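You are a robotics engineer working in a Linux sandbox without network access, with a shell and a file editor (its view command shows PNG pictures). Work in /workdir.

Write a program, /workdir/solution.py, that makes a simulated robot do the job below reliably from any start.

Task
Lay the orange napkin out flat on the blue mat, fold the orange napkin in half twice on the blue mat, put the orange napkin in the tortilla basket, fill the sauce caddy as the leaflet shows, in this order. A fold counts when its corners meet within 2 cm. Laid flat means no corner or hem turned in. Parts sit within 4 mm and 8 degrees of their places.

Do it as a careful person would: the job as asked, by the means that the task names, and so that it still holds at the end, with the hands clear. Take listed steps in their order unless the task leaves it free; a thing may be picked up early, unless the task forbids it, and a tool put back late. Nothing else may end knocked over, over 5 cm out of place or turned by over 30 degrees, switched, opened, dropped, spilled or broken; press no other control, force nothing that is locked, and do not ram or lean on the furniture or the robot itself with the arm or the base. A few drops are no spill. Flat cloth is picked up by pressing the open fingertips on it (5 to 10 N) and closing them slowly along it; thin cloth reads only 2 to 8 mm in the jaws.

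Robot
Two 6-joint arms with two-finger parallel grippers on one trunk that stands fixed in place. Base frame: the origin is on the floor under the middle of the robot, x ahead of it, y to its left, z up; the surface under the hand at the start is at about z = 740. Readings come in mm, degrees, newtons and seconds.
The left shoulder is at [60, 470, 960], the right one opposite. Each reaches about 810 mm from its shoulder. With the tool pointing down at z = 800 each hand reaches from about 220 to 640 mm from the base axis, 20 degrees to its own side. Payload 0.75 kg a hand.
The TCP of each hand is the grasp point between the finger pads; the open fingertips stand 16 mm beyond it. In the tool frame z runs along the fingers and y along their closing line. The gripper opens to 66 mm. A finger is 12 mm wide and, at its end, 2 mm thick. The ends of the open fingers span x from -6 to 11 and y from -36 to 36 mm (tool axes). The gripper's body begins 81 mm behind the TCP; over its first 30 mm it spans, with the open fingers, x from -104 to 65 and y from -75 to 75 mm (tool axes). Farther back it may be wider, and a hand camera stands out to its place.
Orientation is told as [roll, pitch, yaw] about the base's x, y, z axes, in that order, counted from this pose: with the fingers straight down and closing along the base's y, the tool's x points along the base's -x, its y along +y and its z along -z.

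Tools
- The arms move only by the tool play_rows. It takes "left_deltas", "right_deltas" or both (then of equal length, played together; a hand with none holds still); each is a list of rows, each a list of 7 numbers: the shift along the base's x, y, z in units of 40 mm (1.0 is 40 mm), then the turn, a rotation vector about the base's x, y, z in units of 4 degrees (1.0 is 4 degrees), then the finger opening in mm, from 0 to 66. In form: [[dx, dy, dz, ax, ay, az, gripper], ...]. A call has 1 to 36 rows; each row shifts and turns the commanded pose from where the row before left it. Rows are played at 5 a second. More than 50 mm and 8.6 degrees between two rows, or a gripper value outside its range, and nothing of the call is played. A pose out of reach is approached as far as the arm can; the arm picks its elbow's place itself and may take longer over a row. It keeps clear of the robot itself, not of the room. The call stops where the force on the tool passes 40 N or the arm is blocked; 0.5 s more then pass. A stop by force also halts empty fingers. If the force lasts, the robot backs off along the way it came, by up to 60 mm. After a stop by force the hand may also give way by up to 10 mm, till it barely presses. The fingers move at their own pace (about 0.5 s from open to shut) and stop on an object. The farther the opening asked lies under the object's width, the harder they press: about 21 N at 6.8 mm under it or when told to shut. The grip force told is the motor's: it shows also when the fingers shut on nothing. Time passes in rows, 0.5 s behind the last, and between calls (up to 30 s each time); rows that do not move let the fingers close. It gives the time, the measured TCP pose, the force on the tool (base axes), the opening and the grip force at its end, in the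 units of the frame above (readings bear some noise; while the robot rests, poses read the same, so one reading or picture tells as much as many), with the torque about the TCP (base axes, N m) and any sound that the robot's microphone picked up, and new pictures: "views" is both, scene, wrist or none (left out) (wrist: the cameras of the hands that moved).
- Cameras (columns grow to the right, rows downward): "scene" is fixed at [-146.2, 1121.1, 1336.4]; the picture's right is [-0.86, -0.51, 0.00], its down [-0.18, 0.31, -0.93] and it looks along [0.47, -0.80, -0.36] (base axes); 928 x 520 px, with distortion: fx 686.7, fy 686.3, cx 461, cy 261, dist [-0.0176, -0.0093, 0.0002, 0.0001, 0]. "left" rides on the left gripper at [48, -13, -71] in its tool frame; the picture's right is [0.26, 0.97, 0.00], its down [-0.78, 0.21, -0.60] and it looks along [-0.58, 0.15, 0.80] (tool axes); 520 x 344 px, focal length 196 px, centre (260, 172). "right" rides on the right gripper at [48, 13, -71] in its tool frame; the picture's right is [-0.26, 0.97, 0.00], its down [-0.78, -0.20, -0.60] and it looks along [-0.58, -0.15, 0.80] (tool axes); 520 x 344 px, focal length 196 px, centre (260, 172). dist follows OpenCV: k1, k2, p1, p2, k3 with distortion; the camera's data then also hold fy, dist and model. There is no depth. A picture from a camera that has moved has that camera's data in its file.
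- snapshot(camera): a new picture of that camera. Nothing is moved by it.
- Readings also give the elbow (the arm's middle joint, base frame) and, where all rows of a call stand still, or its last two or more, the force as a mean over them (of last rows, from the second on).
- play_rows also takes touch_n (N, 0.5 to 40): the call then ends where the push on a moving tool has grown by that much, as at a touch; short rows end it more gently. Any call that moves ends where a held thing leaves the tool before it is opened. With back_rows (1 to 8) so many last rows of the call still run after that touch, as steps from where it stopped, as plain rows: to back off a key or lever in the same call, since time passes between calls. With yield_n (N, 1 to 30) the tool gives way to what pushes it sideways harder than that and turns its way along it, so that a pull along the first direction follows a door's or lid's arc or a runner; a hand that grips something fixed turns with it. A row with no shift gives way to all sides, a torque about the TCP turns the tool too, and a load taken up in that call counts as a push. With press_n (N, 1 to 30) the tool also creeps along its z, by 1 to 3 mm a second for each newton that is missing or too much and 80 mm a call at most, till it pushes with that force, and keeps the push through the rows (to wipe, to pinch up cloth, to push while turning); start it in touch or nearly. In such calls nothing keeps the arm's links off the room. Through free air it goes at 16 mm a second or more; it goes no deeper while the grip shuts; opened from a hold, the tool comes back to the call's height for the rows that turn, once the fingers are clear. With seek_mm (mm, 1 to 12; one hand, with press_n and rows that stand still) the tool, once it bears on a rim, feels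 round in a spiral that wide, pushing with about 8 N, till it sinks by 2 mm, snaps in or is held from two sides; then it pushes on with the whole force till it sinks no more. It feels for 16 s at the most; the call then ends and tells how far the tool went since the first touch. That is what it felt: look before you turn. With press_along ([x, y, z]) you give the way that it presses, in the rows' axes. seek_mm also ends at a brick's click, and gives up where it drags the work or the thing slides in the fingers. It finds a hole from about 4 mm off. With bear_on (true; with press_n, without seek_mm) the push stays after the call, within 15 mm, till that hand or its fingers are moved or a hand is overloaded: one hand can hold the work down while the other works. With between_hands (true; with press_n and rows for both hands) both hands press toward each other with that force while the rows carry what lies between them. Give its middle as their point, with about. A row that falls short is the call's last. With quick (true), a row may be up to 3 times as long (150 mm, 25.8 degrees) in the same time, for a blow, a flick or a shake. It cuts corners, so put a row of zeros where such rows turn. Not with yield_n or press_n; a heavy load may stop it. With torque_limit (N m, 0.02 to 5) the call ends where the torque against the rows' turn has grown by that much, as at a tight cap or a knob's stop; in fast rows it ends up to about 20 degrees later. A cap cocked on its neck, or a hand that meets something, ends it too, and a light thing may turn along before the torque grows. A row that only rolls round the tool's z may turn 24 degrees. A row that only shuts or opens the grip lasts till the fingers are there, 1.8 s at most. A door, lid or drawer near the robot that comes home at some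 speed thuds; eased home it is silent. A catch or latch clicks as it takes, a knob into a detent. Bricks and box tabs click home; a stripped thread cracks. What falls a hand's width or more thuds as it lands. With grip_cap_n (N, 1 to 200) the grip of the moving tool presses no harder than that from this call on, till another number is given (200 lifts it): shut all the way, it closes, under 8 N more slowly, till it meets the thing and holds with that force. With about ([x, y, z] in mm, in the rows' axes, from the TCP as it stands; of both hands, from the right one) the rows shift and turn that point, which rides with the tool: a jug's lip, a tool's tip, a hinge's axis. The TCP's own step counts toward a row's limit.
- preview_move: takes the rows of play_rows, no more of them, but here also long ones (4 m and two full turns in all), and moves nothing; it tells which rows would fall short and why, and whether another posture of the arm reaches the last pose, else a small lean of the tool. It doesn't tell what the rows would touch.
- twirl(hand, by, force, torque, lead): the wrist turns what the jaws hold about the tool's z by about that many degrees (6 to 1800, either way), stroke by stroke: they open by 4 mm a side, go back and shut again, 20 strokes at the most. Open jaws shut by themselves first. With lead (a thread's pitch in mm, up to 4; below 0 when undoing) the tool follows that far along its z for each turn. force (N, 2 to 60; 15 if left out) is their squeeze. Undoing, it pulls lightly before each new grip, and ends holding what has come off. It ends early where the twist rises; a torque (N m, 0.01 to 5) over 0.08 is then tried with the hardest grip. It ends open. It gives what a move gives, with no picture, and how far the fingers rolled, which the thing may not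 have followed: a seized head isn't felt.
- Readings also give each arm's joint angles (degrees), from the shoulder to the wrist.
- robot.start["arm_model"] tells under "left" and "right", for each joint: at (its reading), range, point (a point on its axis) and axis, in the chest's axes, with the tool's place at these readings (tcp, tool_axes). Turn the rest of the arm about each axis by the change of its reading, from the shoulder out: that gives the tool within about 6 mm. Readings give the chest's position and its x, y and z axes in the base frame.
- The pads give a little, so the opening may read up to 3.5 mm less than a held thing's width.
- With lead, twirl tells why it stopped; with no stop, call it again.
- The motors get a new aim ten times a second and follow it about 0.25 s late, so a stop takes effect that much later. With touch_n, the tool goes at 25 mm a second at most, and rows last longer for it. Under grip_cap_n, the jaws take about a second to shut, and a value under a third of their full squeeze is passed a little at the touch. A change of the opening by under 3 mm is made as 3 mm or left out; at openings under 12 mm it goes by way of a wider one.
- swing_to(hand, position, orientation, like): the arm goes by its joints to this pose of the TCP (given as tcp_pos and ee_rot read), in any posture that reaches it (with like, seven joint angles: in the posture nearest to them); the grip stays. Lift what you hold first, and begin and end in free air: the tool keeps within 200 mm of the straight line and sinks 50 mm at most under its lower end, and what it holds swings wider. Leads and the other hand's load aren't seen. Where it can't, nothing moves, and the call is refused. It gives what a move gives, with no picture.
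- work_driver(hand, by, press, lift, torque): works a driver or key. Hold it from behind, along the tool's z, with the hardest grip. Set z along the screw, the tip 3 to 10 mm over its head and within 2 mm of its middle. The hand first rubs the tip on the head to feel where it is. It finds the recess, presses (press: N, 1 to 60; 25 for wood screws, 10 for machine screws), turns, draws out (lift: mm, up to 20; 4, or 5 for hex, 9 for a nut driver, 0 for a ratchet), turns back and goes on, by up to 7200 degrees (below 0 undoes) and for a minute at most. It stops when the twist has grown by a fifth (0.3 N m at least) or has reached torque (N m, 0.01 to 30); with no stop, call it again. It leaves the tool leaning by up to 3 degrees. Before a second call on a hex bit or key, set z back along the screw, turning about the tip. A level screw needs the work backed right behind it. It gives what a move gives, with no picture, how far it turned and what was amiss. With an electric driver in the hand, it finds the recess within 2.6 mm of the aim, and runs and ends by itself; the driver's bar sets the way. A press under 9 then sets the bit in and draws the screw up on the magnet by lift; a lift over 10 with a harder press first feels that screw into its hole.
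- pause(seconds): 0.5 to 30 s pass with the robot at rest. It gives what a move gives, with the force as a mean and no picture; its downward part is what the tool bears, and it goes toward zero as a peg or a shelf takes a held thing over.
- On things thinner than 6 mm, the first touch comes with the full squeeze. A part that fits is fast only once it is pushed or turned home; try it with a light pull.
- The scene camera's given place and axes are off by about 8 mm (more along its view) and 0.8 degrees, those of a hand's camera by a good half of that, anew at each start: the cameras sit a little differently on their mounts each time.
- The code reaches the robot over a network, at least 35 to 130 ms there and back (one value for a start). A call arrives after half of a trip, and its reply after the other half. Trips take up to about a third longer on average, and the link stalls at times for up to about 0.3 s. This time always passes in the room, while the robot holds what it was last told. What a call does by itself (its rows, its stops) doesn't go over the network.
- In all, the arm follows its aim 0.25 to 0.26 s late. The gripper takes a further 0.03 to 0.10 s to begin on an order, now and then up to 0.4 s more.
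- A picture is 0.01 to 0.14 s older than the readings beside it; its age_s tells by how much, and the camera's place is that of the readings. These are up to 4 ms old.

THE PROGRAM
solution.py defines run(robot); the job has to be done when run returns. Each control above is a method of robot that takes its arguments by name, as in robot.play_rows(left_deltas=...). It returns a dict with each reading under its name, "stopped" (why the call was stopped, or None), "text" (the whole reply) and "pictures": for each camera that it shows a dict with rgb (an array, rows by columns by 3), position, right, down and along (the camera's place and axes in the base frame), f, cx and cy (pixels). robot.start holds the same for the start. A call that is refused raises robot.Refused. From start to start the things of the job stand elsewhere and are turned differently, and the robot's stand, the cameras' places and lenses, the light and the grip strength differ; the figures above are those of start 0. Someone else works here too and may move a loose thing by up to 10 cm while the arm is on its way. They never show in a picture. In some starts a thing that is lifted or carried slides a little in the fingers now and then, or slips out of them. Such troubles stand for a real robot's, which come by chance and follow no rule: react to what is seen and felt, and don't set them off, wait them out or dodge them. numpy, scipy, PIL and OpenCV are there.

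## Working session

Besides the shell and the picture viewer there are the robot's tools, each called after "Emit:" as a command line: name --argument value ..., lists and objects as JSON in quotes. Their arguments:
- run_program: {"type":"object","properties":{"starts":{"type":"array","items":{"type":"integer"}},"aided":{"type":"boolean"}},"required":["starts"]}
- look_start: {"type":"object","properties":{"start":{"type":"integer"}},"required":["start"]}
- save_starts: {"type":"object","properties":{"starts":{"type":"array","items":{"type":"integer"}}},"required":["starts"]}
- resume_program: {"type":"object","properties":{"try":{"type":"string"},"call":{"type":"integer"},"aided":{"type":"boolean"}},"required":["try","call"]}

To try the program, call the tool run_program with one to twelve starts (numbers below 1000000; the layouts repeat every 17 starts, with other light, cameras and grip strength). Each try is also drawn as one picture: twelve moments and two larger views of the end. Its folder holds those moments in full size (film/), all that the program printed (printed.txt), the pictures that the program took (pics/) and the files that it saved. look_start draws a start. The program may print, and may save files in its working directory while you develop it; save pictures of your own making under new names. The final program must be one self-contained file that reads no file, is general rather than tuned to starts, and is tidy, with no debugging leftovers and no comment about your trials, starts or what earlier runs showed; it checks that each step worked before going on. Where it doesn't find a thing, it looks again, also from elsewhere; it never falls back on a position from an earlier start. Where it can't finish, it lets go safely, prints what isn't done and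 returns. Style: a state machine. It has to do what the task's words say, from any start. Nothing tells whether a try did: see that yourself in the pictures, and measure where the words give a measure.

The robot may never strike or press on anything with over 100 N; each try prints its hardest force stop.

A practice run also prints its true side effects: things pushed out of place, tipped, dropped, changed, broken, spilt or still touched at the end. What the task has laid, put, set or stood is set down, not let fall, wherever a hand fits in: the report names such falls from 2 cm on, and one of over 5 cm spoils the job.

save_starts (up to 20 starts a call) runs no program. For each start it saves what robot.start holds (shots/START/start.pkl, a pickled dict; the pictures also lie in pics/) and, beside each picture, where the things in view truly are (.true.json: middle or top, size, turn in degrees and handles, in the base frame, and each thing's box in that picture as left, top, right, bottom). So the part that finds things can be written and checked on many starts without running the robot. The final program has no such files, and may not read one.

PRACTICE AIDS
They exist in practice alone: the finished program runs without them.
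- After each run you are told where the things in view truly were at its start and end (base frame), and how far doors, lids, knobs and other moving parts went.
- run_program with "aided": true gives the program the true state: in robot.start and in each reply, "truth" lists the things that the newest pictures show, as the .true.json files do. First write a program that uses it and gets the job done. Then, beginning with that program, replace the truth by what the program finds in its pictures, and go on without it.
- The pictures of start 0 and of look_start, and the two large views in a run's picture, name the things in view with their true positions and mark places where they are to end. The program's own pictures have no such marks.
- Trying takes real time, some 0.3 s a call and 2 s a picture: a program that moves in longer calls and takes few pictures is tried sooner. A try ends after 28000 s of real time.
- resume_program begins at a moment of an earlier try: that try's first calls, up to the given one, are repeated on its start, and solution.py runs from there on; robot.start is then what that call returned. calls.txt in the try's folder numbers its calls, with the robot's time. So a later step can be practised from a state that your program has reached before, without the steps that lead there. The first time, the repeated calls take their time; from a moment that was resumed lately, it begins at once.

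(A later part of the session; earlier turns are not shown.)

```bash
cd /workdir; cat src/f_cloth.py src/g_napkin.py
```

```text
# ---------------------------------------------------------------- handling cloth

CREEP = 3.0    # a hand slides so far outward as it starts to press


class Grab:
    """Where and how a hand pinches cloth; with `inward`, the finger on the cloth stands still."""

    def __init__(self, point, heading, opening, inward=None, strict=35.0):
        self.point, self.heading, self.opening = np.asarray(point), heading, opening
        self.inward, self.strict = inward, strict

    @classmethod
    def at_edge(cls, point, inward, reach=25.0):
        """One finger beside the cloth pushes its edge up against the other, `reach` inside it."""
        opening = reach + 8
        return cls(point + (reach - opening / 2) * inward, bearing(inward) + 90, opening, inward, 8.0)


class Hands:
    """Pinching, carrying and laying down cloth with one hand or both."""

    def __init__(self, rig, room):
        self.rig, self.room = rig, room
        self.headings = {}    # of the hands that hold cloth

    def tips(self):
        return {side: self.rig.tip(side) for side in self.headings}

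    def survey(self):
        """Both hands rise over the mat; gives their views."""
        x, y = self.room.mat[:2]
        ways = {}
        for side, arm in self.rig.arms.items():
            tip, axes = at([x - 55, y + 15 + 175 * arm.sign], 1020), tool(-100 * arm.sign, 4)
            tip[:2] -= max(arm.overreach(axes, tip), 0) * 1.4 * along(arm.outward(tip))
            ways[side] = [self.raised(side), pose(tip, axes, OPEN)]
        return self.rig.look(ways)

    def raised(self, side, z=890.0):
        """A waypoint straight over the hand."""
        tip = self.rig.tip(side)
        return pose() if tip[2] > z - 15 else pose(at(tip, z))

    def parked(self, side):
        """The way of an idle hand to where it hinders nothing."""
        sign = self.rig.arms[side].sign
        return [self.raised(side), pose([340, 330 * sign, 1010], tool(-65 * sign, 5), OPEN)]

    def approach(self, goals, grips):
        """Bring hands to just over their (tip, axes) goals, an idle one out of the way."""
        ways = {side: self.parked(side) for side in HANDS}
        for side, (tip, axes) in goals.items():
            ways[side] = [self.raised(side), pose(at(tip, 885), axes, grips[side]),
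                          pose(tip + 45 * UP, axes), pose(tip + 18 * UP, pace=20)]
        self.rig.travel(ways)

    def plan(self, grabs):
        """Stances for {hand: Grab}, or None if there are none."""
        return self.room.together({
            side: self.room.stances(side, at(grab.point, MAT_Z), grab.heading, grab.opening, grab.strict)
            for side, grab in grabs.items()})

    def pinch(self, grabs, stances, force=6.0, z=MAT_Z):
        """Press the open fingertips on the cloth and close them; true if all hands hold it."""
        rig = self.rig
        goals = {side: (at(grab.point - CREEP * along(rig.arms[side].outward(grab.point)), z),
                        stances[side][2]) for side, grab in grabs.items()}
        self.approach(goals, {side: grab.opening for side, grab in grabs.items()})
        rig.move({side: pose(tip + 5 * UP, axes, pace=7) for side, (tip, axes) in goals.items()})
        shares = [1] * 4 + [0.8, 0.6, 0.4, 0.2, 0, 0, 0]
        for _ in range(3):
            rig.play({side: self.closing(side, grab, shares) for side, grab in grabs.items()},
                     press_n=force, press_along=[0, 0, -1])
            widest = max(rig.arms[side].width / grab.opening for side, grab in grabs.items())
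            if not rig.stopped or widest < 0.2:
                break
            shares = list(np.arange(widest, 0, -0.2)) + [0, 0, 0]
        self.headings = {side: stances[side][1] for side in goals}
        return self.holding()

    def closing(self, side, grab, shares):
        """Rows that close the fingers by these shares of their opening, in an unbroken motion."""
        inward = np.zeros(2) if grab.inward is None else grab.inward
        rows = [[*inward * grab.opening * (before - share) / 80, 0, 0, 0, 0, grab.opening * share]
                for before, share in zip([shares[0]] + shares, shares)]
        rows = np.array(self.rig.arms[side].leading(rows))
        rows[:, 0] += 0.008 * (-1) ** np.arange(len(rows))
        return rows

    def holding(self):
        return all(self.rig.arms[side].width > 0.4 for side in self.headings)

    def forget_empty(self):
        """Hands that have lost the cloth move out of the way."""
        for side in list(self.headings):
            if self.rig.arms[side].width <= 0.4:
                del self.headings[side]
                self.rig.move({side: self.parked(side)})

    def carry(self, path, **options):
        """Take the held cloth through ({hand: point}, pace) waypoints; true if it is still held."""
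        ways = {side: [] for side in self.headings}
        for tips, pace in path:
            axes = self.room.carrying(tips, self.headings)
            for side in ways:
                ways[side].append(pose(tips[side], axes[side], pace=pace))
        return self.rig.move(ways, **options) and self.holding()

    def shake(self, step, times=2):
        swings = [0.5] + [-1, 1] * times
        swings[-1] = 0.5
        rows = [[*np.multiply(step, swing) / 40, 0, 0, 0, 0] for swing in swings] + [[0] * 7] * 2
        self.rig.play({side: rows for side in self.headings}, quick=True)

    def release(self, opening=36.0):
        """Open where the hands are, then draw them up."""
        if self.headings:
            self.rig.move({side: [pose(grip=opening), pose(tip + 6 * UP, pace=6),
                                  pose(tip + 40 * UP, pace=20)] for side, tip in self.tips().items()})
        self.headings = {}

    def brush_off(self, outward, length=38.0, height=8.0):
        """Open, and brush the pinched edge down flat on the way out."""
        ways = {}
        for side, tip in self.tips().items():
            low, end = at(tip, MAT_Z + height), at(tip[:2] + length * outward, MAT_Z + height)
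            ways[side] = [pose(low, grip=30, pace=6), pose(), pose(end, pace=12),
                          pose(end + at(8 * outward, 35), pace=25)]
        self.rig.move(ways)
        self.headings = {}

    def stroke(self, lines, height):
        """Draw the backs of the shut fingers along {hand: (from, to)}, so high over the mat."""
        grabs = {side: Grab(start, bearing(end - start) + 90, 0, strict=15)
                 for side, (start, end) in lines.items()}
        stances = self.plan(grabs)
        if stances is None:
            return False
        goals = {side: (at(start, MAT_Z + height), stances[side][2]) for side, (start, _) in lines.items()}
        self.approach(goals, dict.fromkeys(lines, 0))
        self.rig.move({side: [pose(*goals[side], pace=7), pose(at(end, MAT_Z + height), pace=7), pose()]
                       for side, (_, end) in lines.items()})
        self.rig.move({side: [pose(self.rig.tip(side) + at(8 * unit(start - end), 3), pace=9),
                              pose(self.rig.tip(side) + at(14 * unit(start - end), 40), pace=25)]
                       for side, (start, end) in lines.items()})
        return True


# ---------------------------------------------------------------- spreading and folding

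class Napkin:
    """The steps that spread the napkin, fold it and put it away."""

    def __init__(self, rig, room):
        self.rig, self.room, self.hands = rig, room, Hands(rig, room)
        self.home = room.mat[:2] + [-22, 26]    # the middle of the spread napkin
        self.missed = []                        # points where a pinch got nothing

    def on_mat(self):
        return Sheet(self.hands.survey(), self.room.mat, half=300)

    def beside_mat(self, x, y):
        """The napkin as seen from over that part of the table."""
        side = "left" if y > self.room.mat[1] else "right"
        ways = {s: self.hands.parked(s) for s in HANDS}
        heading = self.rig.arms[side].outward([x, y])
        tip = at(np.array([x, y]) - 150 * along(heading), 985)
        ways[side][1] = pose(tip, tool(heading, -10), OPEN)
        self.rig.travel(ways, rest=2)
        return Sheet([self.rig.view(side)], [x, y], half=220, z=MAT_Z + 8)

    def shunned(self, point):
        return sum(norm(point - other) < 30 for other in self.missed)

    def well_placed(self, sheet):
        near_left, near_right, far_right, far_left = sheet.corners
        skew = bearing(far_left + far_right - near_left - near_right)
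        return (abs(skew) < 12 and np.all(np.abs(sheet.corners.mean(0) - self.home) < [40, 30])
                and mat_distance(sheet.corners, self.room.mat).max() < 0)

    def try_pinch(self, grabs, stances):
        """Pinch and lift a little; lets go again unless every hand holds cloth."""
        hands = self.hands
        if hands.pinch(grabs, stances):
            self.rig.move({side: pose(tip + 25 * UP, pace=13) for side, tip in hands.tips().items()})
        if hands.holding():
            return True
        self.missed += [grab.point for side, grab in grabs.items() if self.rig.arms[side].width <= 0.4]
        self.rig.move({side: pose(at(tip, MAT_Z + 8), pace=13) for side, tip in hands.tips().items()})
        hands.release()
        return False

    # ------------------------------------------------------------ spreading

    def draw_out(self, sheet, depth=26.0):
        """Lift the napkin by one tip and draw it out across the mat."""
        order = sorted(sheet.tips, key=lambda tip: 70 * self.shunned(sheet.inside(tip, depth)[0])
                       - norm(sheet.outline[tip] - sheet.middle) - 80 * sheet.cornerness(tip))
        for tip in order:
            point, inward = sheet.inside(tip, depth)
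            side = "left" if point[1] > self.room.mat[1] - 20 else "right"
            grabs = {side: Grab(point, bearing(inward), 42, strict=45)}
            stances = self.hands.plan(grabs)
            if stances:
                note('one', side=side, xy=point)
                if self.try_pinch(grabs, stances):
                    self.hands.carry([({side: at(self.rig.tip(side), 900)}, 45)])
                    self.trail(side)
                return True
        return False

    def trail(self, side):
        """Let the napkin hang from one hand, then trail it onto the mat."""
        hands, sign = self.hands, self.rig.arms[side].sign
        hands.headings[side] = -45 * sign
        first, last = self.room.mat[:2] + [-170, -90 * sign], self.room.mat[:2] + [125, 140 * sign]
        if hands.carry([({side: at(self.room.mat[:2] + [0, 150 * sign], 1170)}, 45)]):
            hands.carry([({side: at(first + share * (last - first), z)}, 42)
                         for share, z in ((0, 1170), (0.15, 1090), (0.6, 900), (1, MAT_Z + 10))])
        hands.release()

    def pairs(self, sheet):
        """Pairs of tips, those first that are most like two corners with a hem between them."""
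        ranked = []
        for pair in itertools.combinations(sheet.tips, 2):
            span = sheet.outline[pair[0]] - sheet.outline[pair[1]]
            length, hem = norm(span), sheet.hem_between(*pair)
            if length > 130:
                score = hem + 0.3 * min(length, SIZE) - 1.5 * max(length - SIZE - 10, 0)
                score += 50 * abs(span[1]) / length + sum(
                    100 * sheet.cornerness(tip) - 60 * self.shunned(sheet.outline[tip]) for tip in pair)
                ranked.append((-score, pair, hem))
        return [entry[1:] for entry in sorted(ranked)[:8]]

    def grabs_for(self, sheet, pair, hem):
        """Ways to take two tips, one in each hand: (grabs, turn that squares them, penalty)."""
        for tips in (pair, pair[::-1]):
            left, right = sheet.outline[list(tips)]
            leftward = unit(left - right)
            swing = wrap(90 - bearing(leftward))
            if abs(swing) > 112:
                continue
            inner = [sheet.inside(tip, 27) for tip in tips]
            yield {side: Grab(point, bearing(inward), 36)
                   for side, (point, inward) in zip(HANDS, inner)}, swing, 3.0
            if hem > 0.6 * norm(left - right) and min(sheet.bend[list(tips)]) > 55:
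                inward = across(leftward) * np.sign(across(leftward) @ (sheet.middle - left))
                edges = [sheet.outline[norm(sheet.outline - point + 8 * inward).argmin()]
                         for point in (left - 14 * leftward, right + 14 * leftward)]
                yield {side: Grab.at_edge(edge, inward) for side, edge in zip(HANDS, edges)}, swing, 0.0

    def spread(self, sheet):
        """Take two tips, let the napkin hang taut between them and lay it out."""
        for pair, hem in self.pairs(sheet):
            options = []
            for grabs, swing, penalty in self.grabs_for(sheet, pair, hem):
                stances = self.hands.plan(grabs)
                if stances:
                    cost = sum(stance[0] for stance in stances.values()) + (swing / 70) ** 2 + penalty
                    options.append((cost, grabs, stances, swing))
            if options:
                cost, grabs, stances, swing = min(options, key=lambda option: option[0])
                middle = (grabs["left"].point + grabs["right"].point) / 2
                way = 1 if (turn2(swing) @ (sheet.middle - middle))[0] < 0 or hem < 180 or not OPT['noflip'] else -1
                note('two', a=grabs['left'].point, b=grabs['right'].point, hem=hem, psi=swing, cost=cost, edge=grabs['left'].inward is not None, way=way)
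                if self.try_pinch(grabs, stances):
                    self.lay_out(swing, grabs["left"].inward is not None, way)
                return True
        return False

    def lay_out(self, swing, by_edge, way):
        rig, hands = self.rig, self.hands
        tips = hands.tips()
        half = norm(tips["left"] - tips["right"]) / 2

        def both(x, z):
            return {side: at(self.home + [x, arm.sign * half], z) for side, arm in rig.arms.items()}

        end = way * (SIZE / 2 - 25)
        half = min(half, 135) - 10
        held = hands.carry([({side: at(tip, 860) for side, tip in tips.items()}, 45)])
        for side in HANDS:
            hands.headings[side] += swing
        held = held and hands.carry([(both(-100 if way > 0 else 80, 1110), 45)])
        if held:
            half = self.draw_taut() - 4
            note('taut', span=2 * half + 8)
            if OPT['shake']:
                hands.shake([0, 0, 60])
            held = hands.holding() and hands.carry(
                ([(both(end - 400, 1110), 45), (both(end - 205, 932), 40)] if way > 0 else
                 [(both(end + 335, 1050), 45), (both(end + 170, 895), 40)])
                + [(both(end - way * 40, 778), 40), (both(end, MAT_Z + 9), 20)])
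        note('down')
        if held and by_edge:
            hands.brush_off(np.array([way, 0.0]))
        elif held:
            hands.release()
        else:
            self.after_slip()

    def after_slip(self):
        """Bring down what is still held."""
        self.hands.forget_empty()
        if len(self.hands.headings) == 1 and self.hands.tips().popitem()[1][2] > MAT_Z + 50:
            self.trail(*self.hands.headings)
        elif self.hands.headings:
            self.hands.carry([({side: at(tip, MAT_Z + 10) for side, tip in self.hands.tips().items()}, 30)])
            self.hands.release()

    def draw_taut(self):
        """The hands part until they feel the pull; gives half their distance."""
        rig = self.rig
        rig.move({side: pose(rig.tip(side) + [0, 4 * arm.sign, 0], pace=4) for side, arm in rig.arms.items()})
        steps = int((160 - norm(rig.tip("left") - rig.tip("right")) / 2) / 5)
        if steps > 0:
            rig.play({side: [[0, arm.sign / 8, 0, 0, 0, 0, 0]] * steps for side, arm in rig.arms.items()},
                     touch_n=4)
        return norm(rig.tip("left") - rig.tip("right")) / 2

    # ------------------------------------------------------------ folding

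    def turn_over(self, grabs, goals, heights):
        """Pinch edges and carry them in an arc to the goals; true if they are still held there."""
        rig, hands = self.rig, self.hands
        stances = hands.plan(grabs)
        if stances is None or not hands.pinch(grabs, stances):
            hands.release()
            return False
        note('pinched', a=next(iter(grabs.values())).point)
        starts = {side: tip[:2] for side, tip in hands.tips().items()}
        ways = {side: [] for side in grabs}
        for side, grab in grabs.items():
            sideways = across(grab.inward)
            goal = goals[side] + sideways * (sideways @ (starts[side] - grab.point))
            for share, height in zip((0.06, 0.3, 0.55, 0.85, 1), heights):
                tip = at(starts[side] + share * (goal - starts[side]), MAT_Z + height)
                ways[side].append(pose(tip, tool(stances[side][1]), pace=15 if share in (0.06, 1) else 28))
        rig.move(ways)
        if not hands.holding() or rig.stopped:
            self.after_slip()
            return False
        rig.settle({side: way[-1][:2] for side, way in ways.items()}, tries=1)
        note('over')
        return True

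    def fold_first(self, flat):
        """Both hands bring the far hem onto the near one."""
        near_left, near_right, far_right, far_left = flat
        inward = unit(near_left + near_right - far_left - far_right)
        near, far = unit(near_left - near_right), unit(far_left - far_right)
        half = norm(far_left - far_right) / 2 - 12
        grabs, goals = {}, {}
        for side, arm in self.rig.arms.items():
            grabs[side] = Grab.at_edge((far_left + far_right) / 2 + arm.sign * half * far, inward)
            goals[side] = (near_left + near_right) / 2 + arm.sign * half * near - 16 * inward
        if not self.turn_over(grabs, goals, (22, 80, 95, 52, 10)):
            return False
        self.hands.brush_off(inward)
        return True

    def fold_second(self, halved):
        """The right hand brings the right edge onto the left one."""
        near_left, near_right, far_right, far_left = halved
        start, end = (near_right + far_right) / 2, (near_left + far_left) / 2
        inward = unit(end - start)
        grabs = {"right": Grab.at_edge(start, inward, OPT['reach2'])}
        if not self.turn_over(grabs, {"right": end - (OPT['reach2'] - 13) * inward}, (20, 55, 65, 40, 12)):
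            return False
        self.hands.brush_off(inward, 52, 9)
        return True

    def jog(self, sheet, jobs, beyond):
        """Push protruding layers back; jobs are {hand: (point on the lowest layer's edge, inward)}."""
        lines = {}
        for side, (point, inward) in jobs.items():
            offsets = sheet.outline - point
            near = (np.abs(offsets @ across(inward)) < 15) & (np.abs(offsets @ inward) < 50)
            outermost = (offsets[near] @ inward).min(initial=0)
            lines[side] = point + (outermost - 12) * inward, point + (beyond - 2) * inward
        return self.hands.stroke(lines, -1.0)

    # ------------------------------------------------------------ putting away

    def put_away(self, sheet, basket):
        """Lift the folded napkin and trail it into the basket; basket is x, y and turn."""
        rig, hands = self.rig, self.hands
        near_left, near_right, far_right, far_left = sheet.corners
        middle = sheet.corners.mean(0)
        if OPT['pick'] == 'nip':
            inward = unit(middle - near_left)
            grab, length = Grab(near_left + 21 * inward, bearing(inward), 58, strict=10), 190
        else:
            inward = unit(middle - (near_right + far_right) / 2)
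            grab, length = Grab.at_edge((near_right + far_right) / 2, inward, 26), 125
        stances = hands.plan({"left": grab})
        if stances is None or not hands.pinch({"left": grab}, stances):
            hands.release()
            return False
        note('pinched3')
        tip = rig.tip("left")[:2]
        swing = wrap(basket[2] - bearing(far_left + far_right - near_left - near_right), 90)
        end, back = basket[:2] + turn2(swing) @ (tip - middle), turn2(swing) @ inward
        heading = stances["left"][1]
        path = [(tip + 15 * inward, 40, 0, 15), (tip + 0.6 * length * inward, length + 5, 0, 30),
                (tip + 0.6 * length * inward, length + 60, 0, 30),
                (end + (length + 90) * back, length + 60, 1, 35), (end + (length + 75) * back, length - 10, 1, 30),
                (end + 0.55 * length * back, 0.5 * length, 1, 25), (end + 0.15 * length * back, 32, 1, 22),
                (end, 13, 1, 12)]
        way = []
        for point, height, share, pace in path:
            point = at(point, MAT_Z + height)
            way.append(pose(point, tool(heading + share * swing), pace=pace))
        rig.move({"left": way[:4]})
        note('hung')
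        rig.move({"left": way[4:]})
        held = hands.holding()
        note('down3')
        hands.release(40)
        return held
```

```bash
cd /workdir; cat src/e_sheet.py src/z_dev.py dev/e6.py dev/lib.py dev/show.py dev/pinches.py
```

```text
# ---------------------------------------------------------------- the napkin as it lies

SIZE = 300.0              # of the napkin
CELL = 2.0                # size of a cell of the top view
MARGINS = (23.0, 35.0)    # from a hem to the middle of the first pale stripe


class Sheet:
    """The napkin seen from above: its outline, and which parts of that are true hems."""

    def __init__(self, views, centre, half=280.0, z=MAT_Z + 1.5):
        steps = np.arange(-half, half + 1, CELL)
        self.origin = np.asarray(centre[:2]) - half
        grid = np.stack(np.meshgrid(steps + centre[0], steps + centre[1], [z]), -1)[:, :, 0]
        warmth, pale, straw, weight = [], [], [], []
        for view in views:
            pixels = view.project(grid)
            image = balanced(view)
            red, green, blue = (sample(image[..., c], pixels) + 3 for c in range(3))
            sharpness = norm(view.project(grid + [1, 0, 0]) - pixels) * norm(
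                view.project(grid + [0, 1, 0]) - pixels)
            weight.append(view.sees(pixels) * (red + green + blue > 110) * sharpness ** 2)
            warmth.append(np.minimum((red - blue) / (red + blue) + 0.12,
                                     (red - green) / (red + green) + 0.035))
            pale.append(np.minimum(green / red, 1))
            straw.append((green - blue > 0.52 * (red - blue)) & (green > 1.28 * blue) & (red > green)
                         & (sample(view.rgb[..., 0], pixels) < 248) & (weight[-1] > 0))
        weight = np.array(weight)
        self.known = weight.sum(0) > 0
        self.pale = (weight * pale).sum(0) / (weight.sum(0) + 1e-12)
        warmth = np.where(weight > 0, warmth, 1).min(0)
        basket = cv2.morphologyEx(np.any(straw, 0).astype(np.uint8), cv2.MORPH_OPEN, np.ones((9, 9)))
        self.mask = self.largest_piece(self.known & (warmth > 0) & ~cv2.dilate(basket, np.ones((5, 5))).astype(bool))
        self.area = self.mask.sum() * CELL ** 2
        if self.area > 0:
            self.middle = self.place(np.argwhere(self.mask)[:, ::-1].mean(0))
            self.trace()

    def place(self, cells):
        return self.origin + CELL * np.asarray(cells)

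    def read(self, image, points):
        return sample(image.astype(np.float32), (points - self.origin) / CELL)

    def largest_piece(self, cloth):
        """The piece with the most orange and pale in it, with its holes filled."""
        cloth = cv2.morphologyEx(cloth.astype(np.uint8), cv2.MORPH_OPEN, np.ones((2, 2)))
        count, labels = cv2.connectedComponents(cloth)
        orange = np.bincount(labels[self.pale < 0.68], minlength=count)
        orange[0] = 0
        mask = np.zeros_like(cloth)
        if orange.max() * CELL ** 2 > 2500:
            piece = (labels == orange.argmax()).astype(np.uint8)
            cv2.drawContours(mask, cv2.findContours(piece, cv2.RETR_EXTERNAL, 1)[0], -1, 1, -1)
        return mask

    def trace(self):
        """The outline at even steps, anticlockwise; its bends, hems and tips."""
        fine = cv2.resize(cv2.GaussianBlur(self.mask * 255, (0, 0), 0.8), None, fx=2, fy=2)
        contour = max(cv2.findContours((fine > 127).astype(np.uint8), cv2.RETR_EXTERNAL, 1)[0], key=len)
        points = self.place((contour[::-1, 0] - 0.5) / 2)
        points = gaussian_filter1d(points, 1.5, axis=0, mode="wrap")
        way = np.r_[0, np.cumsum(norm(np.diff(points, axis=0)))]
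        even = np.arange(0, way[-1], CELL)
        self.outline = np.column_stack([np.interp(even, way, part) for part in points.T])
        ahead = np.roll(self.outline, -12, 0) - self.outline
        behind = self.outline - np.roll(self.outline, 12, 0)
        self.bend = wrap(bearing(ahead.T) - bearing(behind.T))
        self.hem = self.find_hems()
        peaks = (self.bend == maximum_filter1d(self.bend, 21, mode="wrap")) & (self.bend > 28)
        self.tips = np.flatnonzero(peaks)

    def find_hems(self):
        """A hem has a stripe running beside it at the right distance; a crease mostly has not."""
        tangent = np.roll(self.outline, -7, 0) - np.roll(self.outline, 7, 0)
        tangent /= norm(tangent)[:, None] + 1e-9
        inward = across(tangent.T).T
        depths = np.arange(7, 52, 2.0)
        points = (self.outline[:, None, None] + depths[:, None, None] * inward[:, None, None]
                  + np.linspace(-14, 14, 8)[:, None] * tangent[:, None, None])
        profile = np.percentile(self.read(self.pale, points), 30, axis=2)
        inside = self.read(self.mask, points).mean((1, 2)) > 0.8
        dark, light = np.percentile(self.pale[self.mask > 0], [20, 92])
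        stripe = np.max([profile[:, np.abs(off) <= 2].max(1) - np.maximum(
            profile[:, (off <= -10) & (off > -26)].mean(1), profile[:, off >= 10].mean(1))
            for off in depths - np.array(MARGINS)[:, None]], 0)
        hem = inside & (stripe > 0.45 * (light - dark))
        return median_filter(hem.astype(np.uint8), 11, mode="wrap") > 0

    def hem_between(self, first, second):
        """The length of true hem on a nearly straight stretch of outline between two tips."""
        count, length = len(self.outline), 0.0
        for a, b in ((first, second), (second, first)):
            stretch = np.arange(a, a + (b - a) % count) % count
            if len(stretch) * CELL < 1.15 * norm(self.outline[a] - self.outline[b]):
                length = max(length, self.hem[stretch].sum() * CELL)
        return length

    def cornerness(self, tip):
        """How much a tip of the outline looks like one of the napkin's own corners."""
        low, high = sorted(self.hem[(tip + way * np.arange(8, 26)) % len(self.hem)].mean()
                           for way in (-1, 1))
        square = abs(self.bend[tip] - 88) < 30
        return (0.6 * low + 0.4 * high) * square + 0.3 * min(self.bend[tip] / 90, 1.2)

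    def inside(self, tip, depth):
        """The point that lies so far inside a tip of the outline, and the way in."""
        point = self.outline[tip]
        cells = self.place(np.argwhere(self.mask)[:, ::-1])
        inward = unit(cells[norm(cells - point) < 45].mean(0) - point)
        return point + depth * inward, inward

    def corners(self):
        """Where the straight sides meet: near left, near right, far right, far left."""
        axes = turn2(wrap(cv2.minAreaRect(np.float32(self.outline))[2], 90))
        corners = []
        for signs in np.array([[-1, 1], [-1, -1], [1, -1], [1, 1]]):
            points = self.outline @ axes * signs
            corner = points[points.sum(1).argmax()].copy()
            for axis in (0, 1, 0, 1):
                back = corner[1 - axis] - points[:, 1 - axis]
                side = points[(back > 14) & (back < 60) & (points[:, axis] > corner[axis] - 45), axis]
                corner[axis] = np.median(side) if len(side) else corner[axis]
            corners.append(axes @ (corner * signs))
        return np.array(corners)

    def sides(self):
        """Lengths of the near, right, far and left side."""
        return norm(np.roll(self.corners, -1, 0) - self.corners)

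    def blunt(self):
        """How far the outline stays away from each corner."""
        return norm(self.outline - self.corners[:, None]).min(1)

    def hemmed(self):
        """For each half of each side, the share that is true hem."""
        ends = np.linspace(self.corners, np.roll(self.corners, -1, 0), 22, axis=1)[:, 2:-2]
        nearest = norm(self.outline - ends[..., None, :]).argmin(-1)
        return self.hem[nearest].reshape(8, -1).mean(1)

    def is_flat(self):
        return (self.area > 0.89 * SIZE ** 2 and np.abs(self.sides() - SIZE + 6).max() < 20
                and self.blunt().max() < 14 and self.hemmed().min() > 0.5)


def balanced(view):
    """The picture with the camera's colour cast taken out, judged by the green table."""
    image = view.rgb.astype(np.float32)
    table = is_table(smooth(view.rgb)) & (view.free > 0) & (image.max(2) < 250)
    if table.sum() < 2000:
        return image
    colour = np.median(image[table], 0)
    return image * TABLE_COLOUR * colour[1] / colour


TABLE_COLOUR = np.array([0.82, 1.0, 0.77], np.float32)


# ======== development harness ========
import pickle, os, time, sys, re, traceback
class Rec:
    def __init__(s, robot):
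        globals()['REC']=s; s._r=robot; s.start=robot.start; s.Refused=robot.Refused; s.truth={}; s.n=0; s.f=open('log.pkl','wb'); s.txt=open('dev.txt','w',buffering=1); s.t=0
        s.num=int(re.search(r'start(\d+)',os.getcwd()).group(1)); s.keep('start',{},robot.start)
    def keep(s,name,k,r):
        for t in r.get('truth',[]) or []: s.truth[t['name']+('T' if 'top' in t else '')]=t
        q=dict(r); q['pictures']={c:dict(p,rgb=cv2.imencode('.png',p['rgb'])[1].tobytes() if False else cv2.imencode('.jpg',p['rgb'][...,::-1],[cv2.IMWRITE_JPEG_QUALITY,98,cv2.IMWRITE_JPEG_SAMPLING_FACTOR,cv2.IMWRITE_JPEG_SAMPLING_FACTOR_444])[1].tobytes()) for c,p in (r.get('pictures') or {}).items()}
        s.put(name,k,q)
    def put(s,name,k,q): pickle.dump((s.n,name,k,q),s.f); s.f.flush()
    def say(s,*a): print(*a,file=s.txt)
    def mark(s,name,**k): s.put('mark',dict(k,name=name),{}); s.say('==',name,{a:(np.round(b,1).tolist() if isinstance(b,(np.ndarray,float)) else b) for a,b in k.items() if not a.startswith('_')},s.state())
    def state(s):
        n=s.truth.get('orange napkin')
        if not n: return ''
        c=np.array(n['own_corners']); D=norm(c[:,None,:2]-c[None,:,:2])
        return 'C%s P%s o%s'%(str(c.astype(int).tolist()).replace(' ',''),str(np.sort(D[np.triu_indices(4,1)]).round().astype(int).tolist()).replace(' ',''),n['lies_open'])
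    def corners(s): return np.array(s.truth['orange napkin']['own_corners'])
    def __getattr__(s,name):
        def f(**k):
            t=time.time(); r=getattr(s._r,name)(**k); s.n+=1; s.keep(name,k,r); s.t=r.get('t') or s.t
            n=[x for x in r.get('truth',[]) or [] if 'napkin' in x['name']]
            s.say(s.n,name[:5],'w%.0f'%(time.time()-t),'t',r.get('t'),{a:b for a,b in k.items() if 'deltas' not in a and a!='views'} or '',r.get('stopped') or '',*re.findall(r'(\w+) hand out of reach.*?\((.*?;.*?)\)',r.get('text','')),
                  *['%s %s %s F%s w%s'%(h[0],np.round(r[h+'_tcp_pos']).astype(int),np.round(r[h+'_ee_rot']).astype(int),np.round(r[h+'_force']).astype(int),r[h+'_gripper_width']) for h in HANDS if h+'_deltas' in k and h+'_tcp_pos' in r],
                  'C %s %s'%(str(np.array(n[0]['own_corners'],int).tolist()).replace(' ',''),n[0]['lies_open']) if n else '', r.get('sound') or '')
            return r
        return f
def note(name,**k): REC.mark(name,**k)
def watch(robot,rig,room):
    "logs the least gaps along every move"
    old=rig.move
    def move(ways,*a,**k):
        W=in_step(ways); P={s:x.pose() for s,x in rig.arms.items()}; gr=999; ga=rig.closest(ways)
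        for n in range(max(map(len,W.values()))):
            Q=dict(P)
            for s,w in W.items(): Q[s]=(P[s][0] if w[n][1] is None else w[n][1],P[s][1] if w[n][0] is None else np.array(w[n][0],float)); Q[s]=(rig.arms[s].leaned(Q[s][1],Q[s][0]),Q[s][1])
            for u in np.linspace(0,1,7)[1:]:
                for s in W: gr=min(gr,room.gap(rig.arms[s].balls(turn(turn_of(Q[s][0]@P[s][0].T)*u)@P[s][0],P[s][1]+(Q[s][1]-P[s][1])*u,40),getattr(room,'but',())))
            P=Q
        if ga<15 or gr<3: robot.say('   !! gap arms %.0f room %.0f'%(ga,gr))
        r=old(ways,*a,**k)
        e={s[0]:np.round(rig.tip(s)-P[s][1],1).tolist() for s in W if norm(rig.tip(s)-P[s][1])>4}
        if e: robot.say('   miss',e)
        return r
    rig.move=move
def resume(robot,src):
    "rig and room for a resumed try, with the calibration of the earlier one"
    import glob
    L=[]; f=open(glob.glob(f'/workdir/runs/{src}')[0]+'/log.pkl','rb')
    while True:
        try: L.append(pickle.load(f))
        except Exception: break
    cal=[k for n,name,k,r in L if name=='mark' and '_arms' in k][-1]
    st=dict(L[0][3]); st.update({k:v for k,v in robot.start.items() if k!='arm_model'}); robot.start=st
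    robot=Rec(robot)
    for t in L[0][3].get('truth',[]): robot.truth.setdefault(t['name']+('T' if 'top' in t else ''),t)
    rig=Rig(robot)
    for h in HANDS: rig.arms[h].errors=cal['_arms'][h]; rig.arms[h].grip=rig.arms[h].width if rig.arms[h].width>10 else 0
    robot.mark('cal',mat=cal['mat'],_arms=cal['_arms'])
    room=Room(rig.arms,cal['mat']); watch(robot,rig,room)
    for k,t in robot.truth.items():
        if 'bottle' in k or 'shaker' in k: room.posts[k]=(*t['centre'][:2],18,t['foot_top_z'][1])
    robot.run=int(re.search(r'/(\d+)_start',os.getcwd()).group(1))
    return robot,rig,room
def begin(robot):
    robot=Rec(robot); rig=Rig(robot)
    mat=survey(rig); robot.mark('cal',mat=mat,_arms={h:a.errors for h,a in rig.arms.items()})
    room=Room(rig.arms,mat); watch(robot,rig,room)
    for k,t in robot.truth.items():
        if 'bottle' in k or 'shaker' in k: room.posts[k]=(*t['centre'][:2],18,t['foot_top_z'][1])
    return robot,rig,room
def look(N,name='look'):
    sh=N.on_mat()
    if sh.area: note(name,area=sh.area/900,sides=sh.sides(),blunt=sh.blunt(),hem=sh.hemmed(),flat=bool(sh.is_flat()),placed=bool(N.well_placed(sh)),_q=sh.corners)
    return sh
def run(robot):
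    global OPT
    robot,rig,room=begin(robot); v=robot.num; N=Napkin(rig,room)
    OPT=dict(noflip=v%2,shake=v//2%2,reach2=(26,31,36)[v%3],pick=('nip','spine')[v//4%2]); print(OPT)
    sh=None
    for k in range(8):
        if k: sh=look(N)
        if not k or not sh.area:
            sh=N.beside_mat(630,310); note('heap',area=sh.area/900)
            N.draw_out(sh); continue
        if sh.is_flat() and N.well_placed(sh): break
        if k==7 or robot.t>230: print('not flat'); return
        N.spread(sh) or N.draw_out(sh)
    print('flat after',k,robot.t,robot.state()); flat=sh.corners
    if not N.fold_first(flat): print('fold 1 failed'); return
    sh=look(N,'f1'); print('fold1',robot.state())
    inw=unit(flat[2]+flat[3]-flat[0]-flat[1]); lw=unit(flat[0]-flat[1])
    N.jog(sh,{'left':(flat[0]-25*lw,inw),'right':(flat[1]+25*lw,inw)},5)
    sh=look(N,'f1j'); print('jog1',robot.state()); half=sh.corners
    if not N.fold_second(half): print('fold 2 failed'); return
    print('w2',[l for l in open('dev.txt') if ' play' in l][-2].split(' C ')[0][-6:])
    sh=look(N,'f2'); print('fold2',robot.state())
    N.jog(sh,{'left':(half[0]+25*inw,-lw)},6); note('jogy')
    N.jog(sh,{'left':(half[0]-30*lw,inw)},6)
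    sh=look(N,'f2j'); print('jog2',robot.state())
    B=robot.truth['tortilla basket']; B=np.array([*B['centre'][:2],B['yaw']])
    ok=N.put_away(sh,B); sh=N.beside_mat(*B[:2]); note('end'); print('away',ok,robot.state())
import glob, pickle, json, sys, os
for _f in sorted(glob.glob('/workdir/src/[a-y]_*.py')): exec(compile(open(_f).read(),_f,'exec'))
sys.path.insert(0,'/workdir/dev')
from mont import mont
np.set_printoptions(precision=1,suppress=True,linewidth=200)
def start_of(s): return pickle.load(open(f'/workdir/shots/{s}/start.pkl','rb'))
def truth(s):
    T={}
    for c in ['scene','left','right']:
        for t in json.load(open(f'/workdir/shots/{s%17}/pics/000_{c}.true.json'))['things']:
            T[t['name']+('T' if 'top' in t else '')]=t
    return T
def read_log(d):
    f=open(glob.glob(f'/workdir/runs/{d}')[0]+'/log.pkl','rb'); L=[]
    while True:
        try: L.append(pickle.load(f))
        except Exception: return L
def dec(p): return dict(p,rgb=np.ascontiguousarray(cv2.imdecode(np.frombuffer(p['rgb'],np.uint8),1)[...,::-1]))
class Run:
    "replays a log: views[(call,cam)], marks"
    def __init__(s,d):
        s.dir=glob.glob(f'/workdir/runs/{d}')[0]; s.L=read_log(d); s.num=int(s.dir.split('start')[1].split('_')[0]); s.marks=[(n,k) for n,name,k,r in s.L if name=='mark']
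        cal=[k for n,k in s.marks if '_arms' in k]
        st=s.L[0][3]
        if 'arm_model' not in st: st=start_of(s.num%17)
        s.arms={h:Arm(h,st) for h in HANDS}
        if cal:
            for h in HANDS: s.arms[h].errors=cal[-1]['_arms'][h]
            s.mat=cal[-1]['mat']
        s.raws={}; s.corners={}; s.replies={}; s.poses={}; c=None
        for n,name,k,r in s.L:
            if name=='mark': continue
            s.replies[n]=r
            if 'left_tcp_pos' in r:
                for a in s.arms.values(): a.note(r)
            s.poses[n]={h:a.pose() for h,a in s.arms.items()}
            for t in r.get('truth') or []:
                if 'napkin' in t['name']: c=np.array(t['own_corners'])
            s.corners[n]=c
            for cam,p in r['pictures'].items(): s.raws[n,cam]=s.arms[cam].raw(p) if cam in HANDS else p
    def view(s,n,cam):
        p=dec(s.raws[n,cam])
        return s.arms[cam].view(p) if cam in HANDS else View(p,np.c_[p['right'],p['down'],p['along']],p['position'])
    def bgr(s,n,cam): return np.ascontiguousarray(dec(s.raws[n,cam])['rgb'][...,::-1])
    def at(s,name): return [n for n,k in s.marks if k['name']==name]
def topview(v,x0=200,x1=720,y0=-320,y1=280,res=1.5,z=744):
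    X,Y=np.meshgrid(np.arange(x1,x0,-res),np.arange(y1,y0,-res),indexing='ij')
    px=v.project(np.stack([X,Y,np.full_like(X,z)],-1)).astype(np.float32)
    im=cv2.remap(np.ascontiguousarray(v.rgb[...,::-1]),px[...,0],px[...,1],cv2.INTER_LINEAR)
    return im,(lambda p:(int(round((y1-p[1])/res)),int(round((x1-p[0])/res))))
def draw_sheet(sh,views,corners=None,res=1.4,half=250,extra=None):
    c=sh.origin+ (sh.mask.shape[0]-1)*CELL/2
    acc=0;W=0
    X,Y=np.meshgrid(np.arange(c[0]+half,c[0]-half,-res),np.arange(c[1]+half,c[1]-half,-res),indexing='ij'); G=np.stack([X,Y,X*0+743.5],-1)
    for v in views:
        px=v.project(G); w=v.sees(px)*(norm(v.project(G+[1,0,0])-px)*norm(v.project(G+[0,1,0])-px))**4; px=px.astype(np.float32)
        acc=acc+w[...,None]*cv2.remap(np.ascontiguousarray(v.rgb[...,::-1]),px[...,0],px[...,1],cv2.INTER_LINEAR); W=W+w
    im=(acc/(W[...,None]+1e-15)).astype(np.uint8); f=lambda p:(int(round((c[1]+half-p[1])/res)),int(round((c[0]+half-p[0])/res)))
    if sh.area:
        for p,h in zip(sh.outline,sh.hem): cv2.circle(im,f(p),1 if h else 0,(0,255,0) if h else (0,0,0),-1)
        for i in sh.tips: cv2.circle(im,f(sh.outline[i]),2,(255,255,0),-1)
    if corners is not None:
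        for p in corners: cv2.circle(im,f(p),4,(0,0,255),1)
    for p in (extra if extra is not None else []): cv2.drawMarker(im,f(p),(255,0,255),cv2.MARKER_CROSS,12,2)
    return im
exec(open('/workdir/dev/lib.py').read())
def panels(d,res=2.3,names=('look',)):
    r=Run(d); ims=[];lab=[]; M=r.marks
    for q,(n,k) in enumerate(M):
        if k['name'] not in names: continue
        ks=[x for x in r.raws if n-1<=x[0]<=n and x[1] in HANDS]; V=[r.view(*x) for x in ks]
        sh=Sheet(V,r.mat)
        nx=M[q+1][1] if q+1<len(M) else {}
        ex=[nx[z] for z in('a','b','xy') if z in nx]
        ims.append(draw_sheet(sh,V,r.corners[n],res=res,half=225,extra=ex))
        tt=[m for _,m in M[q+1:q+3] if m['name']=='taut']
        lab.append('%d#%d %.0f '%(r.num,n,sh.area/900)+(('E' if nx.get('edge') else 'N')+'%d'%nx['way'] if 'way' in nx else '')+(' s%.0f'%tt[0]['span'] if tt else ''))
    return ims,lab
if __name__=='__main__':
    pre=sys.argv[1]; rows=[panels(f'{pre}_start{s}') for s in sys.argv[2:]]; rows=[x for x in rows if x[0]]; c=min(8,max(len(i) for i,l in rows)); I=[];Lb=[]
    for i,l in rows:
        p=(-len(i))%c; I+=i+[i[0]*0]*p; Lb+=l+['']*p
    cv2.imwrite('/workdir/tmp/a.png',mont(I,c,1,Lb))
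exec(open('/workdir/dev/lib.py').read())
for s in sys.argv[2:]:
    r=Run(f'{sys.argv[1]}_start{s}')
    C={n:(k,q) for n,name,k,q in r.L if name=='play_rows'}
    for n,(k,q) in C.items():
        if 'press_n' not in k: continue
        out=[]
        for h in HANDS:
            if h+'_deltas' not in k: continue
            ax,tip=r.poses[n][h]; W=[C[m][1][h+'_gripper_width'] for m in range(n,n+5) if m in C]
            c=r.corners[n-3]; d=norm(c[:,:2]-tip[:2]).min()
            out.append('%s z%.0f/%.0f tilt%.0f roll%.0f dc%.0f Fz%.0f drift%.0f w%s'%(h[0],r.poses[n-1][h][1][2],tip[2],np.degrees(np.arccos(-ax[2,2])),np.degrees(ax[2,1]),d,q[h+'_force'][2],norm((tip-r.poses[n-1][h][1])[:2]),W[:4]))
        print(s,n,'%.1fs'%(q['t']-C[n-1][1]['t']),' | '.join(out),(q['stopped'] or '')[11:35])
```

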